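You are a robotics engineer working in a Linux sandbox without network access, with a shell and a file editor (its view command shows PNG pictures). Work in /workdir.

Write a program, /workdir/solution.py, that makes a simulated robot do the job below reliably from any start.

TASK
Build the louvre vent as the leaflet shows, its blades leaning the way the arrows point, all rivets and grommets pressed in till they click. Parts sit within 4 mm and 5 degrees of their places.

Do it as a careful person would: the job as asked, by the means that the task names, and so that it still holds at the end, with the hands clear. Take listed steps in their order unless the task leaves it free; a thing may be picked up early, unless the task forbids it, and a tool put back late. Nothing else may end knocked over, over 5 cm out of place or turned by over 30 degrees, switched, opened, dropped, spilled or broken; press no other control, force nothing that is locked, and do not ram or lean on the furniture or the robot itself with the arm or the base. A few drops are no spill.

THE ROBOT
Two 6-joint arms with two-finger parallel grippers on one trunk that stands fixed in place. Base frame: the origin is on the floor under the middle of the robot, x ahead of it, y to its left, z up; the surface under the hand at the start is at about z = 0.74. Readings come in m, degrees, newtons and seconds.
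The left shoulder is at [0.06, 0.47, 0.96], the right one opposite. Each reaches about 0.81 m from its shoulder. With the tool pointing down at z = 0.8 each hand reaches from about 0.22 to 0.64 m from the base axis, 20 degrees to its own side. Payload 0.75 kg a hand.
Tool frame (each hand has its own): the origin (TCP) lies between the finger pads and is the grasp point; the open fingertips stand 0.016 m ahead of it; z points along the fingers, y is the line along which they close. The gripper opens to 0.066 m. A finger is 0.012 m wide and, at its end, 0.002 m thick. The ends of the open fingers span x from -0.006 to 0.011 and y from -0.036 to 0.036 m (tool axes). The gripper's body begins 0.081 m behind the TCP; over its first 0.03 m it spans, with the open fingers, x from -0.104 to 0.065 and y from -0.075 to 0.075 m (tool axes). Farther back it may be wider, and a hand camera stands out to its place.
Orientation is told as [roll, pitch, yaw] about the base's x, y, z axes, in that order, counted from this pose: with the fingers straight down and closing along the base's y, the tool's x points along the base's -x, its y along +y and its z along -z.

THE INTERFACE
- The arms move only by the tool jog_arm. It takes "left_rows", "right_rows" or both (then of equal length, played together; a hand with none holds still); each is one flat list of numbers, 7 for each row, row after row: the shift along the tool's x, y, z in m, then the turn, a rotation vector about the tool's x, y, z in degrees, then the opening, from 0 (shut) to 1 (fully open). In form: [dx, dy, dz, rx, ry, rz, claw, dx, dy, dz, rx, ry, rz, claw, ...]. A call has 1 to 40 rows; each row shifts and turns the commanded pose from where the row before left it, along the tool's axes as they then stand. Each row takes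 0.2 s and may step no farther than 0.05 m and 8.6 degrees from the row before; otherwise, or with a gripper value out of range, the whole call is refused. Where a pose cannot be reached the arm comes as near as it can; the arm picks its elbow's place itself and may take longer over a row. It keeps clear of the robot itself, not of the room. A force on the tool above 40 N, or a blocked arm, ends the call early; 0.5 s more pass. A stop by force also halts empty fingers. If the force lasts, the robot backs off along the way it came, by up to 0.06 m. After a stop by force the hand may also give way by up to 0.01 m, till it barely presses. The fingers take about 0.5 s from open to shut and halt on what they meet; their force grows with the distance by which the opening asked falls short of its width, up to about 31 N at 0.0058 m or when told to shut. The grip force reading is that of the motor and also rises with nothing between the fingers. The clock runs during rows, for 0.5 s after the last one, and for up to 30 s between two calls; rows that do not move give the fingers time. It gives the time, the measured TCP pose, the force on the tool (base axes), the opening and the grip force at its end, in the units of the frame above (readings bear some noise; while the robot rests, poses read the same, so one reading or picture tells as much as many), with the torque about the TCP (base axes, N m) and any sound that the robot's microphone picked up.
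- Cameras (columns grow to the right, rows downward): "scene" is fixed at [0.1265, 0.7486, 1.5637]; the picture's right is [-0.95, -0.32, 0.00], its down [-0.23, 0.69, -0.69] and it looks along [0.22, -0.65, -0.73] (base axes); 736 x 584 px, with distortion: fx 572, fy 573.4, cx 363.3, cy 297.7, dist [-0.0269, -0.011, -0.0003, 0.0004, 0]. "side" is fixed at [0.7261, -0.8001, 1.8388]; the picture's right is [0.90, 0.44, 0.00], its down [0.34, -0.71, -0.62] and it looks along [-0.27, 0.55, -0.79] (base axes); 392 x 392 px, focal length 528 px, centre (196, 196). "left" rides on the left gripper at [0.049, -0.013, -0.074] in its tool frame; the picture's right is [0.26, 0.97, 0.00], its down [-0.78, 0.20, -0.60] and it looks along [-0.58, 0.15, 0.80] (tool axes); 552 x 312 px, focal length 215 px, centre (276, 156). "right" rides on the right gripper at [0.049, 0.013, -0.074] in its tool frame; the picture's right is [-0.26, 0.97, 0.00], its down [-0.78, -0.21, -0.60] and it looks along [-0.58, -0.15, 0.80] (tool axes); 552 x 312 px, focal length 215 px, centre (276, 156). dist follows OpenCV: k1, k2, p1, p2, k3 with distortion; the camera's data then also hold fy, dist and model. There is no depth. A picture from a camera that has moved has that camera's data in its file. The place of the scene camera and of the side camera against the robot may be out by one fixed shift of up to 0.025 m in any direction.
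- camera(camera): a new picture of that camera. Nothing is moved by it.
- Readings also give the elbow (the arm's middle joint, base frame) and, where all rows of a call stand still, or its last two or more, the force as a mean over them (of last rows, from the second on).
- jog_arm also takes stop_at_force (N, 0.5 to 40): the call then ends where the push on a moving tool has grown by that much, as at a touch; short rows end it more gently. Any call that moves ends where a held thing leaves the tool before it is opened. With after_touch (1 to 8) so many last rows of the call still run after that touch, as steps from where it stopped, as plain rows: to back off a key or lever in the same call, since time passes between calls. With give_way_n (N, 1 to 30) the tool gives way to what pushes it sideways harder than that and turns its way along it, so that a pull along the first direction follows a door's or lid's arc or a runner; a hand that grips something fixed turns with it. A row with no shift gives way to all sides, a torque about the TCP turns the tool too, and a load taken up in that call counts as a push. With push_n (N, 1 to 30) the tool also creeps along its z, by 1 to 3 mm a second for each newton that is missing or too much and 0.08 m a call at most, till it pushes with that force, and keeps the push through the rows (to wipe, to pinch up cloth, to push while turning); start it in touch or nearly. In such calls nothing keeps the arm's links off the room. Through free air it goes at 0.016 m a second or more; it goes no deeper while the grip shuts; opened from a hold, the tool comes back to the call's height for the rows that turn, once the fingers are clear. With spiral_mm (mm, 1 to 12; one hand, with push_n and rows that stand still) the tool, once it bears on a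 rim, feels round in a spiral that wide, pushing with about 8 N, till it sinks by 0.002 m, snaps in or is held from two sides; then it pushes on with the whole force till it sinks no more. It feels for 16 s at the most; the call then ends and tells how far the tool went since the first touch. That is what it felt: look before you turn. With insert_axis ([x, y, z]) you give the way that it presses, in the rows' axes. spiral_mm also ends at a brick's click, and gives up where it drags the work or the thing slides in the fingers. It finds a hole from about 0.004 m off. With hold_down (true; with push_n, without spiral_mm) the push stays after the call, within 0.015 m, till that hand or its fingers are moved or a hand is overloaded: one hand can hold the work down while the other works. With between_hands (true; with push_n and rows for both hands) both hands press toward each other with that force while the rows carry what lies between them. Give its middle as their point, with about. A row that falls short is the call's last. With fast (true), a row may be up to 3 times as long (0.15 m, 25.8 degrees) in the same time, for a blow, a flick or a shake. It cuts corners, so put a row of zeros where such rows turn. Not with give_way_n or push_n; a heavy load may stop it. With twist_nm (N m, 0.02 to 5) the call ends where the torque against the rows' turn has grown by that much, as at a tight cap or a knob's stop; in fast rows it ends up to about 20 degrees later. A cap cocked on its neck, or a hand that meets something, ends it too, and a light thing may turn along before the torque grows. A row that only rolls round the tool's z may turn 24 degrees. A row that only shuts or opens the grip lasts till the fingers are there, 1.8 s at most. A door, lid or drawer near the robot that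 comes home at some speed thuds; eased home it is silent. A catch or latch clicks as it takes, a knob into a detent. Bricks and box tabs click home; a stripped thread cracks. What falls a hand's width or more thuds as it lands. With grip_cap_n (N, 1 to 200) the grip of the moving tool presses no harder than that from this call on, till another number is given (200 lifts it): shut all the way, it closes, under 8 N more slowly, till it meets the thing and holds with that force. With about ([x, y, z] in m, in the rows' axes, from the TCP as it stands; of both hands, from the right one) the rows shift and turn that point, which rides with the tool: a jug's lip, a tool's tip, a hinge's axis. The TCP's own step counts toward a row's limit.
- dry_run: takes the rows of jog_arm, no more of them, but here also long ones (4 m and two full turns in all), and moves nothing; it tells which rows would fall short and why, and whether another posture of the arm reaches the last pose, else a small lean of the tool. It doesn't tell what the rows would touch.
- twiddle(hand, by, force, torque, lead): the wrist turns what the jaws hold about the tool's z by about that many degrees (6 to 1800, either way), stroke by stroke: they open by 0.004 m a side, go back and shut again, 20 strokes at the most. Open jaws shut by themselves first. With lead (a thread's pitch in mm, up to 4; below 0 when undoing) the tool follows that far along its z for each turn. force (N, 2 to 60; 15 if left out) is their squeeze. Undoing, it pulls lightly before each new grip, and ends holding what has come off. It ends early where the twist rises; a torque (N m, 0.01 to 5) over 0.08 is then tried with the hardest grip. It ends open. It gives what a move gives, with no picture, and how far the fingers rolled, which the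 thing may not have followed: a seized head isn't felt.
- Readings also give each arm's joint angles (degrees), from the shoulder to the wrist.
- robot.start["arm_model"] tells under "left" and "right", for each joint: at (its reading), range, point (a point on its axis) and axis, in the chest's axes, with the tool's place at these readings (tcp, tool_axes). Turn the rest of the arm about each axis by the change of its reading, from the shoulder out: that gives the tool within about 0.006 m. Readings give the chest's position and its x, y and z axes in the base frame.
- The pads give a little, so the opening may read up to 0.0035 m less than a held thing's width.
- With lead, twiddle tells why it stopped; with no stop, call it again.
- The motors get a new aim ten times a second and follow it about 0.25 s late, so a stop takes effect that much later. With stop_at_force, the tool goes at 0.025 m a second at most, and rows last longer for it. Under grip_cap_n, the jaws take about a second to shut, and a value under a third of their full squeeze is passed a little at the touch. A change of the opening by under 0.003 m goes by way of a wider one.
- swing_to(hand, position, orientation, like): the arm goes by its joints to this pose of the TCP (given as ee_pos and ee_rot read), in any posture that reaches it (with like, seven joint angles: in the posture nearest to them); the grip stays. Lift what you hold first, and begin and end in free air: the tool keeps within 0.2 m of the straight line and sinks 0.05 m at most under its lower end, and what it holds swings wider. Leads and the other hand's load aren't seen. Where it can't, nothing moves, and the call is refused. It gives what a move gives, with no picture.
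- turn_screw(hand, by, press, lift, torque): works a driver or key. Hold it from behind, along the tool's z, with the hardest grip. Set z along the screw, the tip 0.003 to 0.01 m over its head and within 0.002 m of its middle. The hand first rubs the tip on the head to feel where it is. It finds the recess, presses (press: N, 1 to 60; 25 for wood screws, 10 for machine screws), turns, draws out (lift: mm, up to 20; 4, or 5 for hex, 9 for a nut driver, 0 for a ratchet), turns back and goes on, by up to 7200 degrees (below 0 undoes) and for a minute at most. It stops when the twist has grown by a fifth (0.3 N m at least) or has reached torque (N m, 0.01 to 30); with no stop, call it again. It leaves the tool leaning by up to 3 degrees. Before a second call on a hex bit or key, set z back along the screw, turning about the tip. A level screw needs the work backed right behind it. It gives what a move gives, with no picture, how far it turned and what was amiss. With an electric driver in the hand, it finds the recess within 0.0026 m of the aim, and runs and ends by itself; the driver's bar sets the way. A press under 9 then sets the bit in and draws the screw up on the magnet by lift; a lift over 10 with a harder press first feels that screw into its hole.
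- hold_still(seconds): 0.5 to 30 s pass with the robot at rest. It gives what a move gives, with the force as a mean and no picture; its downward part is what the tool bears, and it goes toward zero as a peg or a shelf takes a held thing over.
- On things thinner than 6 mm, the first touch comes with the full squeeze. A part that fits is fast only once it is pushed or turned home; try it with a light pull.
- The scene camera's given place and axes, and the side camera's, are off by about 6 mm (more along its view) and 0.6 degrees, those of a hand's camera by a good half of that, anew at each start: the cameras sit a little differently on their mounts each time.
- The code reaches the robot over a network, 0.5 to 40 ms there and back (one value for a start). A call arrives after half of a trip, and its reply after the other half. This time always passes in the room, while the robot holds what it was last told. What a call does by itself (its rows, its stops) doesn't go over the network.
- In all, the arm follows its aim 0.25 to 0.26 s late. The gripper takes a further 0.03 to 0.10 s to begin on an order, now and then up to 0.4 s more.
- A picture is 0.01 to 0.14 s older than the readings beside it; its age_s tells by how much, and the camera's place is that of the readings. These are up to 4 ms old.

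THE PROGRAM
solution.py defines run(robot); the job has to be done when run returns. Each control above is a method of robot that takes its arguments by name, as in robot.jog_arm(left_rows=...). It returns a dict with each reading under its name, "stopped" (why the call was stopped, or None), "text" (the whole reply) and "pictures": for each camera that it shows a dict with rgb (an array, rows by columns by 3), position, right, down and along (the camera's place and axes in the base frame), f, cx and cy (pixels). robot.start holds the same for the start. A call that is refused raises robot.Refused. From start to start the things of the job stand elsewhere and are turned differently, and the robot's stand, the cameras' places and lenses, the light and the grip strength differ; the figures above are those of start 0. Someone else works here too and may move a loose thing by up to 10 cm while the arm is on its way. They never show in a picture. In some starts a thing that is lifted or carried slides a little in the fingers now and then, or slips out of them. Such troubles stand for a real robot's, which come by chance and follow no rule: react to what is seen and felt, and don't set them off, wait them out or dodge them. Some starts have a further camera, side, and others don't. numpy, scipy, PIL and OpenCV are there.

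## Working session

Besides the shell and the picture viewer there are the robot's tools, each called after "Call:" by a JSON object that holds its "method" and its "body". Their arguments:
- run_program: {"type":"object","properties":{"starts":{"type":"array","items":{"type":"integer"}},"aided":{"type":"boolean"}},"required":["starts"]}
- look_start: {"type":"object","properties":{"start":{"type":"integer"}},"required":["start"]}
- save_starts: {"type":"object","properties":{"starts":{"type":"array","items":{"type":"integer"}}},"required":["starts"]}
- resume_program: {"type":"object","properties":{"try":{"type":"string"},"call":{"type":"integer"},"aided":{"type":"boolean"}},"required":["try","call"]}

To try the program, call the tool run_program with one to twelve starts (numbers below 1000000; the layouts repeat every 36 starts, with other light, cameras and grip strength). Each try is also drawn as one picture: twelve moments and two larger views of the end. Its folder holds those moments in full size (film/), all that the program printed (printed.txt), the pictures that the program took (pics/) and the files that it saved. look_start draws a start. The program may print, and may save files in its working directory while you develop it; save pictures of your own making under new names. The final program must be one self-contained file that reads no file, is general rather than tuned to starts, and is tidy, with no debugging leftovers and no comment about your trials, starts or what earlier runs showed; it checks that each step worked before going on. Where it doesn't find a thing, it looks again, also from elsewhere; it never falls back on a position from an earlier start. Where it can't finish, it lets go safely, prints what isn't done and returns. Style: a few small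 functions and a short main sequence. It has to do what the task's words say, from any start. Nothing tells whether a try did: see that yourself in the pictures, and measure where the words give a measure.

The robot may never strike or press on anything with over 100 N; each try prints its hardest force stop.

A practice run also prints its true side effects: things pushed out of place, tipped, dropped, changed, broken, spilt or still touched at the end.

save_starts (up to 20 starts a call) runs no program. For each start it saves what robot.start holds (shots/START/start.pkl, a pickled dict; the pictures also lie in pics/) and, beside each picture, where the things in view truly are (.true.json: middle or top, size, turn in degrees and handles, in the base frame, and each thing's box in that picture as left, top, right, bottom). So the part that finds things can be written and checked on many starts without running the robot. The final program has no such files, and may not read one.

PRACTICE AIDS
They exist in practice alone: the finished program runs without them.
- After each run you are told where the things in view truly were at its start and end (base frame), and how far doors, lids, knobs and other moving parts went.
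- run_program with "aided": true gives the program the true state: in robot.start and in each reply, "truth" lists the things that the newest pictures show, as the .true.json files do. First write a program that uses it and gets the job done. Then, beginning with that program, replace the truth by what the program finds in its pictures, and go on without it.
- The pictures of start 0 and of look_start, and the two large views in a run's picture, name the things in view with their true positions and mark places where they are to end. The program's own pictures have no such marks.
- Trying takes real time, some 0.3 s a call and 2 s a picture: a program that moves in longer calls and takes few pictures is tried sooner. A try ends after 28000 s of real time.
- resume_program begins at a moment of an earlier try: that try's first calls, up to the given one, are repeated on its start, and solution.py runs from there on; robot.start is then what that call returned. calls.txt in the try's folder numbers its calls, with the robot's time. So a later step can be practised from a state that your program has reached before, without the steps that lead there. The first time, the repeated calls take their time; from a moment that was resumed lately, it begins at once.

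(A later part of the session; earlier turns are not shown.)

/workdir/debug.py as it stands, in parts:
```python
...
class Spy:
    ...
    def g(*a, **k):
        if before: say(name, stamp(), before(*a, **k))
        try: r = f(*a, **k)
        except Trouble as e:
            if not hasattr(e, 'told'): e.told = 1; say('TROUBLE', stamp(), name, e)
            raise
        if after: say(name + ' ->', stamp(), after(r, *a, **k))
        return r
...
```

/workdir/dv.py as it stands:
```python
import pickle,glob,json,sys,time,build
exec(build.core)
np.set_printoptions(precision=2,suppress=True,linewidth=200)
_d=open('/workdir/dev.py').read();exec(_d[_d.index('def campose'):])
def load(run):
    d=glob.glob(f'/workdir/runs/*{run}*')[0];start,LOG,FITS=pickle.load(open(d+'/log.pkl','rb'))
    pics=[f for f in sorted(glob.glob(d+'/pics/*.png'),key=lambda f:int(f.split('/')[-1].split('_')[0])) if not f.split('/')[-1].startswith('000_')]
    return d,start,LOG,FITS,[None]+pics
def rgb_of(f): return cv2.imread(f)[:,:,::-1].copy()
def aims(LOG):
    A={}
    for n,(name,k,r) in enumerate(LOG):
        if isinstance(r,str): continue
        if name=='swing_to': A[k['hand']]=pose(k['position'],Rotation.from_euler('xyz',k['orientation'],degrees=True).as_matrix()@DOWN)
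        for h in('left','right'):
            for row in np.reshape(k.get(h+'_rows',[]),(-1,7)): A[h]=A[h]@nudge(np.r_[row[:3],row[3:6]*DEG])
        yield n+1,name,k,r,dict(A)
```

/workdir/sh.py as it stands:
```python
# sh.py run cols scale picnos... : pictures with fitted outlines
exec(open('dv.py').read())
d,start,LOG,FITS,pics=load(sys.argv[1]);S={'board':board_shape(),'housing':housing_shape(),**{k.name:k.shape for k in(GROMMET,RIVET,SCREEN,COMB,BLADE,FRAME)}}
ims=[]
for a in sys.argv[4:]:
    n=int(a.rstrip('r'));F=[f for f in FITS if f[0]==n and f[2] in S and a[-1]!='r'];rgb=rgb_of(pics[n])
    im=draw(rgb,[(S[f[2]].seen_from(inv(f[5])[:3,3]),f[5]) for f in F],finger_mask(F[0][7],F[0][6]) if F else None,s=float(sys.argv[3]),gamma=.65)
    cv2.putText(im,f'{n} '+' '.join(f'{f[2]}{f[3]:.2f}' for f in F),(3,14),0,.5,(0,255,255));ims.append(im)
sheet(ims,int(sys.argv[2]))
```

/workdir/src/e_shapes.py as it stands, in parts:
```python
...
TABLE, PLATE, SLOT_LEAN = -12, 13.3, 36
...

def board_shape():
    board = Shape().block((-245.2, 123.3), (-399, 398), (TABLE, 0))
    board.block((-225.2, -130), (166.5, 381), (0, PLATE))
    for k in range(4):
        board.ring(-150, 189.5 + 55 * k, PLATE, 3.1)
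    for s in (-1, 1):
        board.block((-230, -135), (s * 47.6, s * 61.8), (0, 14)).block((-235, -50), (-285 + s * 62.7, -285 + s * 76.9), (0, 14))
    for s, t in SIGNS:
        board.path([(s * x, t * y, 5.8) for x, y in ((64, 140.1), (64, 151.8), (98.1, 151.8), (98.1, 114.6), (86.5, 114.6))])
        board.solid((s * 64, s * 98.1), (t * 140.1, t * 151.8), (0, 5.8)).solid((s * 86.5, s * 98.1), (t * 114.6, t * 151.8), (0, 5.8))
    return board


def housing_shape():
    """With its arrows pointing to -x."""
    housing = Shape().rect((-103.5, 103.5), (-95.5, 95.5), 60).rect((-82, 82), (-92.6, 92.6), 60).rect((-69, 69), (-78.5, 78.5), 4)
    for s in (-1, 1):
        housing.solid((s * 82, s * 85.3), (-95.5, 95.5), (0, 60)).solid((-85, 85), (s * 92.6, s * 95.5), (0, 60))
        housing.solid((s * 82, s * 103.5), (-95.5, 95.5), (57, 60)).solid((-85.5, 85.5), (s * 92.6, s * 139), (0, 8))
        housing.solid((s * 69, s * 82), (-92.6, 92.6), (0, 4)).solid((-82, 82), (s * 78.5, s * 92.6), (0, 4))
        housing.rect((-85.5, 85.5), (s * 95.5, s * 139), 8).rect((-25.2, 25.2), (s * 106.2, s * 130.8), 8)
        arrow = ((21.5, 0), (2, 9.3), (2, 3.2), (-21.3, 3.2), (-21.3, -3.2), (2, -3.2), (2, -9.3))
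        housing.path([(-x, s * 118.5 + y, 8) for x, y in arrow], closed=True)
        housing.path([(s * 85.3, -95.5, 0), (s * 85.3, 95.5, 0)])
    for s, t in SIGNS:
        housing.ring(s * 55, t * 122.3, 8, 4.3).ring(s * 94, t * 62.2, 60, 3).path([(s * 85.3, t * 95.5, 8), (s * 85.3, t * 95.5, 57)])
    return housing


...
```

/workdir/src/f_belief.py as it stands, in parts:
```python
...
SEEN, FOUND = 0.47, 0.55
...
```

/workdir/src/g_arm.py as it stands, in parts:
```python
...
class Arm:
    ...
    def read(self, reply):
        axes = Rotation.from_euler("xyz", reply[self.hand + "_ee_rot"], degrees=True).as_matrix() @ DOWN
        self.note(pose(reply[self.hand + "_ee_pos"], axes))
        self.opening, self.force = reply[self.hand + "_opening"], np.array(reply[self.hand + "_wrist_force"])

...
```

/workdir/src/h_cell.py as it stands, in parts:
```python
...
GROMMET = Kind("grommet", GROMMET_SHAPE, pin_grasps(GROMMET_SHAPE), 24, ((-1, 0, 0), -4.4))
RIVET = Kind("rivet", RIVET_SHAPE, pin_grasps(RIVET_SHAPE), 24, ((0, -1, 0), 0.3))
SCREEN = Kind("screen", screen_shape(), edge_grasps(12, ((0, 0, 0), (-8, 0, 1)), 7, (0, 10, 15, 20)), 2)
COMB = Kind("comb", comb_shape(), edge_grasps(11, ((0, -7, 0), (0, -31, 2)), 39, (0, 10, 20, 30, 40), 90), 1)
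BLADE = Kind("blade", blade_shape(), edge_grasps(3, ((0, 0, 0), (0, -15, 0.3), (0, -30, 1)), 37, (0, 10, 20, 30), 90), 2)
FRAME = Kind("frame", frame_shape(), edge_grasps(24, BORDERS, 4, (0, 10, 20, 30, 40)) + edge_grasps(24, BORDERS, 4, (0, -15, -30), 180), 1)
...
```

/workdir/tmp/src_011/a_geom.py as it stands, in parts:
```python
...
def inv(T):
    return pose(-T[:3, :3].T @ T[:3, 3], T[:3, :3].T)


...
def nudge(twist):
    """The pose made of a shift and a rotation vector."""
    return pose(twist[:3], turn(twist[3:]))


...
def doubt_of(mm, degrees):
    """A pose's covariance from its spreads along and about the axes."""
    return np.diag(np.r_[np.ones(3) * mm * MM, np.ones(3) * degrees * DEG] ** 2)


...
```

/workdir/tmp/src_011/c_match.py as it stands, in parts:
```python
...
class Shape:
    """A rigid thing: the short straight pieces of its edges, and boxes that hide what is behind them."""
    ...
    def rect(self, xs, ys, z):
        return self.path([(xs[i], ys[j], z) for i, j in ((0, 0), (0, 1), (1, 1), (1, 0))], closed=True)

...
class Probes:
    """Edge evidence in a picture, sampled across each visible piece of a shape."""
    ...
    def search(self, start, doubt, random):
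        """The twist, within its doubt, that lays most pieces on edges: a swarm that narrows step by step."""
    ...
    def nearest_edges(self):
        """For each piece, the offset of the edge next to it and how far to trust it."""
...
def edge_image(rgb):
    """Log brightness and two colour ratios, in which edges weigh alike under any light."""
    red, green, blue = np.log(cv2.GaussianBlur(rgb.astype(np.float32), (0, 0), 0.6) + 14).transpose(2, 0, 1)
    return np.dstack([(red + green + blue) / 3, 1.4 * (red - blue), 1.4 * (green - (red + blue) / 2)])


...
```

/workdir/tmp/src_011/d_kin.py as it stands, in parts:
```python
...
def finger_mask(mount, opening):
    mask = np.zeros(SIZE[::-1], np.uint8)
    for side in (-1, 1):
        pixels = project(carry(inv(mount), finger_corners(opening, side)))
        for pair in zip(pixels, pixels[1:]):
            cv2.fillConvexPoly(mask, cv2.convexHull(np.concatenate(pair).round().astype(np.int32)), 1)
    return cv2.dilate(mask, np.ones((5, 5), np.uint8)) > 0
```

```bash
cd /workdir; export OMP_NUM_THREADS=1 OPENBLAS_NUM_THREADS=1
python3 - <<'E'
import json,glob
print({(json.load(open(f))['f'],json.load(open(f))['cx'],json.load(open(f))['cy'],str(json.load(open(f)).get('dist'))) for f in glob.glob('shots/*/pics/000_left.json')+glob.glob('shots/*/pics/000_right.json')})
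E
cat > dims.py <<'E'
# generic refit of the numbers in shape functions: dims.fit(spec, items)
exec(open('dv.py').read())
import re
SRC=open('src/e_shapes.py').read()
def source(name): return re.search(r'def %s\(.*?(?=\n\n\n)'%name,SRC,re.S).group(0)
def make(name,vals):
    s=re.sub(r'(?<![\w.])(\d+\.?\d*|PLATE|TABLE)(?![\w.])',lambda m:f'({vals[m.group(1)]!r})' if m.group(1) in vals else m.group(1),source(name));g=dict(globals());exec(s,g);return g[name]()
def fit(spec,items,rounds=4,fixed={}):
    """spec: {function: [literals]}; items: (image file, mask, T, functions, others)"""
    keys=[(f,l) for f in spec for l in spec[f]];v0=np.array([float(eval(l)) for f,l in keys]);v=v0.copy();Ts=[it[2] for it in items]
    w=np.array([1/fixed.get(k,2.0)**2 for k in keys]);ims=[edge_image(rgb_of(it[0])).astype(np.float16) for it in items]
    for r in range(rounds):
        vals={f:{l:float(v[i]+1e-4*np.sin(i+1)) for i,(g,l) in enumerate(keys) if g==f} for f in spec};S={f:make(f,vals[f]) for f in spec};D={f:np.zeros((len(S[f].edges),3,len(keys))) for f in spec}
        for i,(f,l) in enumerate(keys): D[f][:,:,i]=(make(f,{**vals[f],l:vals[f][l]+1e-7}).edges-S[f].edges).mean(1)/1e-7
        H=np.diag(w);g=w*(v0-v);back=[];Q=[]
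        for n,(it,im) in enumerate(zip(items,ims)):
            whole=Shape();whole.edges=np.concatenate([S[f].edges for f in it[3]]);whole.boxes=np.concatenate([S[f].boxes for f in it[3]])
            p=Probes(im.astype(np.float32),it[1],whole,Ts[n],it[4],4)
            if p.count<15: back.append(None);continue
            o,t=p.nearest_edges();Q.append(t.sum()/p.weight.sum());t=t/(1+(o/.7)**2)*.3
            A=p.jacobian;B=np.einsum('ni,nik->nk',A[:,:3],np.concatenate([D[f] for f in it[3]])[p.index])
            N=np.linalg.inv((A.T*t)@A+np.linalg.inv(doubt_of(3,1)));C=(A.T*t)@B;a=(A.T*t)@o
            H=H+(B.T*t)@B-C.T@N@C;g=g+(B.T*t)@o-C.T@N@a;back.append((N,C,a))
        dv=np.linalg.solve(H,g)*(r>0);v=v+dv
        for n,b in enumerate(back):
            if b: Ts[n]=Ts[n]@nudge(b[0]@(b[2]-b[1]@dv))
        print('round',r,'quality',round(np.mean(Q),4),len(Q),flush=True)
    sd=np.sqrt(np.diag(np.linalg.inv(H)))
    for f in spec: print(f,' '.join(f'{l}>{v[i]:.1f}'+(f'(±{sd[i]:.1f})' if sd[i]>.25 else '') for i,(g,l) in enumerate(keys) if g==f))
    return Ts
SHAPES={'housing':housing_shape(),**{k.name:k.shape for k in(GROMMET,RIVET,SCREEN,COMB,BLADE,FRAME)}}
def collect(runs,name,functions,keep=lambda run,n,names:True,q=.55,step=1):
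    items=[]
    for run in runs:
        d,start,LOG,FITS,pics=load(run)
        for n in sorted({f[0] for f in FITS}):
            F={f[2]:f for f in FITS if f[0]==n and f[3]>SEEN}
            if name in F and F[name][3]>q and keep(run,n,F):
                f=F[name];items.append((pics[n],finger_mask(f[7],f[6]),f[5],functions,[(SHAPES[k],g[5]) for k,g in F.items() if k in SHAPES and k!=name and k+'_shape' not in functions]))
    return items[::step]
E
cat > t17.py <<'E'
exec(open('dims.py').read())
s=SRC
s=s.replace("rect((-69, 69), (-78.5, 78.5), 4)","rect((-69, 69), (-78.5, 78.5), 9.1).rect((-69, 69), (-78.5, 78.5), 4.1)").replace("(s * 78.5, s * 92.6), (0, 4))","(s * 78.5, s * 92.6), (4.1, 9.1))").replace("(-92.6, 92.6), (0, 4))","(-92.6, 92.6), (4.1, 9.1))")
SRC=s
runs=[f'012_start{k}' for k in (0,3,6,8,13,22,26,34)]
items=collect(runs,'all',['housing_shape','board_shape'],lambda r,n,F:'screen' not in F,step=2)
fit({'housing_shape':'103.5 95.5 60 82 92.6 69 78.5 9.1 4.1 85.3 85.5 139 8 25.2 106.2 130.8 118.5 55 122.3 4.3 94 62.2 3'.split(),
 'board_shape':'245.2 123.3 399 398 TABLE 225.2 130 166.5 381 PLATE 150 189.5 55 3.1 230 135 47.6 61.8 14 235 50 285 62.7 76.9 5.8 64 140.1 151.8 98.1 114.6 86.5'.split()},items,6,
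 {('housing_shape','55'):.1,('housing_shape','122.3'):.2,('board_shape','55'):.03,('board_shape','150'):.2,('board_shape','285'):.2,('board_shape','PLATE'):.3})
E
time python3 t17.py
```

```text
{(215.3, 276.0, 156.0, 'None')}
round 0 quality 0.6429 210
round 1 quality 0.6508 210
round 2 quality 0.6588 210
round 3 quality 0.6613 210
round 4 quality 0.6631 210
round 5 quality 0.6645 210
housing_shape 103.5>103.4 95.5>94.9 60>61.0 82>81.4 92.6>91.7 69>67.9 78.5>77.5 9.1>10.7 4.1>6.3 85.3>84.9 85.5>85.6 139>138.3 8>9.2 25.2>24.9 106.2>106.1 130.8>129.7 118.5>117.9 55>55.0 122.3>122.2 4.3>4.2 94>93.8(±0.4) 62.2>61.9(±0.4) 3>2.6(±0.3)
board_shape 245.2>245.1 123.3>123.4 399>399.2(±0.4) 398>398.6(±0.3) TABLE>-10.1(±0.3) 225.2>225.0 130>130.0 166.5>166.7 381>381.1(±0.3) PLATE>13.7 150>150.0 189.5>189.8 55>55.0 3.1>3.3 230>230.0 135>135.2 47.6>47.8 61.8>61.8 14>13.9 235>234.9(±0.4) 50>50.3(±0.5) 285>285.1 62.7>62.4 76.9>76.9 5.8>6.9 64>63.9 140.1>140.1(±2.0) 151.8>150.9 98.1>98.1 114.6>113.8 86.5>86.5(±2.0)
real	0m34.771s
user	0m32.146s
sys	0m1.967s
```

```bash
cd /workdir; export OMP_NUM_THREADS=1 OPENBLAS_NUM_THREADS=1; python3 - <<'E'
import pickle,glob,json
seen=set()
for f in glob.glob('runs/*/pics/*.true.json')+glob.glob('shots/*/pics/*.true.json'):
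    for t in json.load(open(f))['things']:
        k=(t['name'],tuple(t['size']),tuple(t['foot_top_z']))
        if k not in seen and 'rivet' not in k[0]: seen.add(k);print(k)
E
sed -i 's/^def fit(spec,items,rounds=4,fixed={}):/def fit(spec,items,rounds=4,fixed={},aims={}):/; s/    w=np.array(\[1\/fixed/    v0=np.array([aims.get(k,x) for k,x in zip(keys,v0)])\n    w=np.array([1\/fixed/' dims.py
sed -i "s/items,6,/items,14,/; s/('board_shape','PLATE'):.3})/('board_shape','PLATE'):.05,('housing_shape','8'):.05,('board_shape','14'):.1},{('board_shape','PLATE'):14,('housing_shape','8'):10,('housing_shape','60'):62,('housing_shape','122.3'):122})/" t17.py; python3 t17.py | tail -4
```

```text
('insect screen', (0.181, 0.153, 0.018), (0.752, 0.77))
('slotted blade comb', (0.011, 0.162, 0.047), (0.752, 0.799))
('louvre blade', (0.181, 0.003, 0.047), (0.752, 0.799))
('face frame', (0.196, 0.212, 0.036), (0.752, 0.788))
('rubber grommet', (0.018, 0.018, 0.016), (0.76, 0.776))
('face frame', (0.196, 0.212, 0.036), (0.74, 0.796))
('face frame', (0.196, 0.212, 0.036), (0.741, 0.797))
round 12 quality 0.6669 210
round 13 quality 0.6666 210
housing_shape 103.5>103.4 95.5>94.8 60>61.6 82>81.4 92.6>91.5 69>67.8 78.5>77.4 9.1>11.3 4.1>7.0 85.3>84.5 85.5>85.6 139>138.2 8>10.0 25.2>24.8 106.2>106.1 130.8>129.6 118.5>117.9 55>55.0 122.3>122.0 4.3>4.3 94>93.8(±0.4) 62.2>61.8(±0.4) 3>2.6(±0.3)
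board_shape 245.2>244.9 123.3>124.1 399>399.4(±0.4) 398>398.7(±0.3) TABLE>-10.1 225.2>224.9 130>129.9 166.5>166.7 381>381.0(±0.3) PLATE>14.0 150>149.9 189.5>189.8 55>55.0 3.1>3.3 230>229.8 135>135.2 47.6>47.8 61.8>61.7 14>14.0 235>234.7(±0.4) 50>50.4(±0.5) 285>285.1 62.7>62.2 76.9>76.8 5.8>7.5 64>63.9 140.1>140.1(±2.0) 151.8>150.7 98.1>98.0 114.6>113.6 86.5>86.5(±2.0)
```

```bash
cd /workdir; export OMP_NUM_THREADS=1 OPENBLAS_NUM_THREADS=1; grep -A22 "next_move.*screen" runs/012_start6/log.txt | cut -c1-100 | tail -19; N=$(grep -A30 "next_move.*screen" runs/012_start6/log.txt | grep -B3 -m1 "at 50" | grep -o "pic [0-9]* l" | head -1 | cut -d' ' -f2); echo $N; python3 sh.py 012_start6 2 1.7 $((N-2)) $((N-3)) $N $((N-1)) $((N-2))r ${N}r
```

```text
    pic 72 r screen q0.64 [-0.1  0.2 -0.3 -0.1 -0.1  0. ]
take_hold -> [call 382 t790] opening 10.9 err [-0.1  0.4 -0.  -0.2  0.   0. ] q [ 23.8  31.  106.5 -
    pic 73 r all q0.71 [-0.8  0.1 -0.7  0.1  0.1 -0. ]
    pic 74 l all q0.73 [-0.3 -0.4  0.3 -0.1 -0.3  0.1]
    pic 74 l housing q0.74 [-0.1 -0.   0.  -0.   0.   0. ]
    pic 74 l screen q0.63 [-0.3  1.8  0.2  0.1  0.4  0.1]
    pic 74 r screen q0.65 [-0.   0.3 -0.4 -0.1 -0.3  0.1]
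    pic 75 r all q0.71 [-0.7  1.6  0.9 -0.   0.4 -0.1]
    pic 75 r housing q0.62 [ 0.   0.1  0.  -0.   0.  -0. ]
    pic 76 l all q0.72 [ 0.1  0.  -0.2  0.1 -0.   0. ]
    pic 76 l housing q0.73 [-0.  -0.  -0.1  0.   0.  -0. ]
    pic 76 l screen q0.60 [ 0.   0.3 -0.  -0.1  0.2  0.1]
    pic 76 r screen q0.61 [-0.  -0.  -0.1  0.1 -0.1 -0. ]
  lined [call 393 t810] [ 0.4  0.2  0.1  0.  -0.1  0.2]
    pic 77 r all q0.67 [-0.1  0.1  0.1 -0.  -0.   0. ]
    pic 77 r housing q0.63 [ 0.1  0.   0.  -0.  -0.1 -0. ]
    pic 78 l all q0.71 [ 0.1  0.  -0.   0.  -0.   0. ]
    pic 78 l housing q0.72 [ 0. -0.  0. -0. -0. -0.]
    pic 78 l screen q0.64 [ 0.2  0.1  0.5 -0.2 -2.  -0.1]
78
```

View /workdir/tmp/a.png

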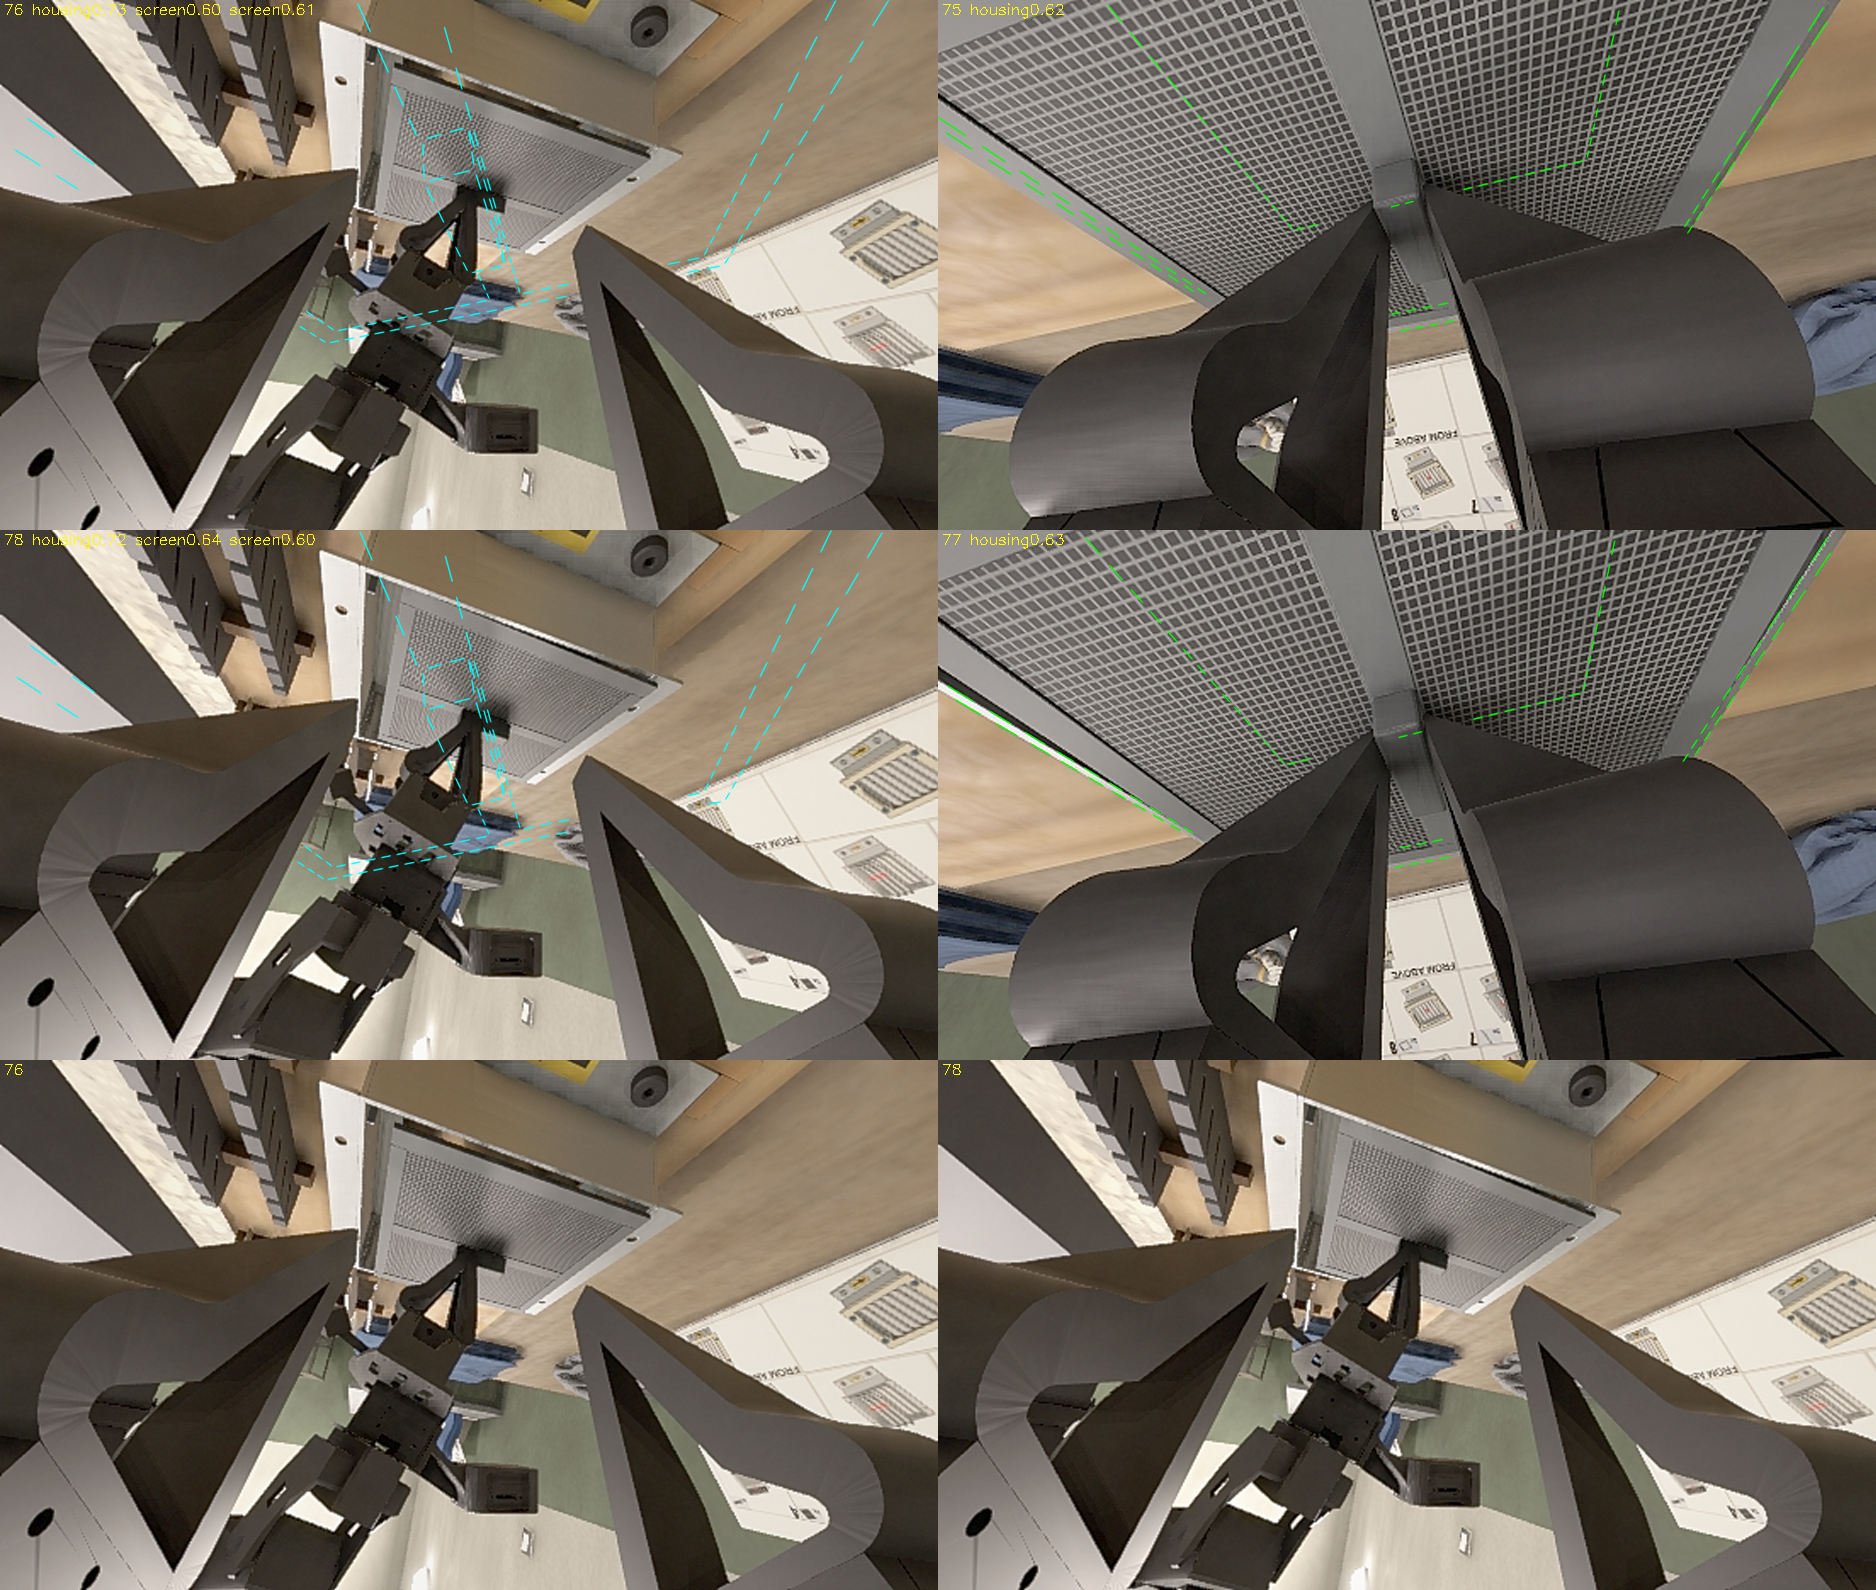

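```bash
cd /workdir; ls; wc -l src/*.py
```

```text
P.pkl
arm0.py
ba0.pkl
ba0.py
ba1.py
body.py
build.py
cams34.pkl
crop.py
debug.py
dev.py
dims.py
dv.py
fake.py
fing.py
geo.py
kin.py
lg.sh
loc6.pkl
model0.py
mont.py
offl.py
pics
runs
sh.py
shots
show.py
solution.py
src
start0
t1.py
t10.py
t11.py
t12.py
t13.py
t14.py
t15.py
t16.py
t17.py
t2.py
t3.py
t4.py
t5.py
t6.py
t7.py
t8.py
t9.py
tmp
truth.py
v34
   77 src/a_geom.py
  165 src/c_match.py
   84 src/d_kin.py
  132 src/e_shapes.py
  149 src/f_belief.py
  164 src/g_arm.py
   98 src/h_cell.py
  133 src/i_find.py
  292 src/j_hold.py
   71 src/k_main.py
 1365 total
```

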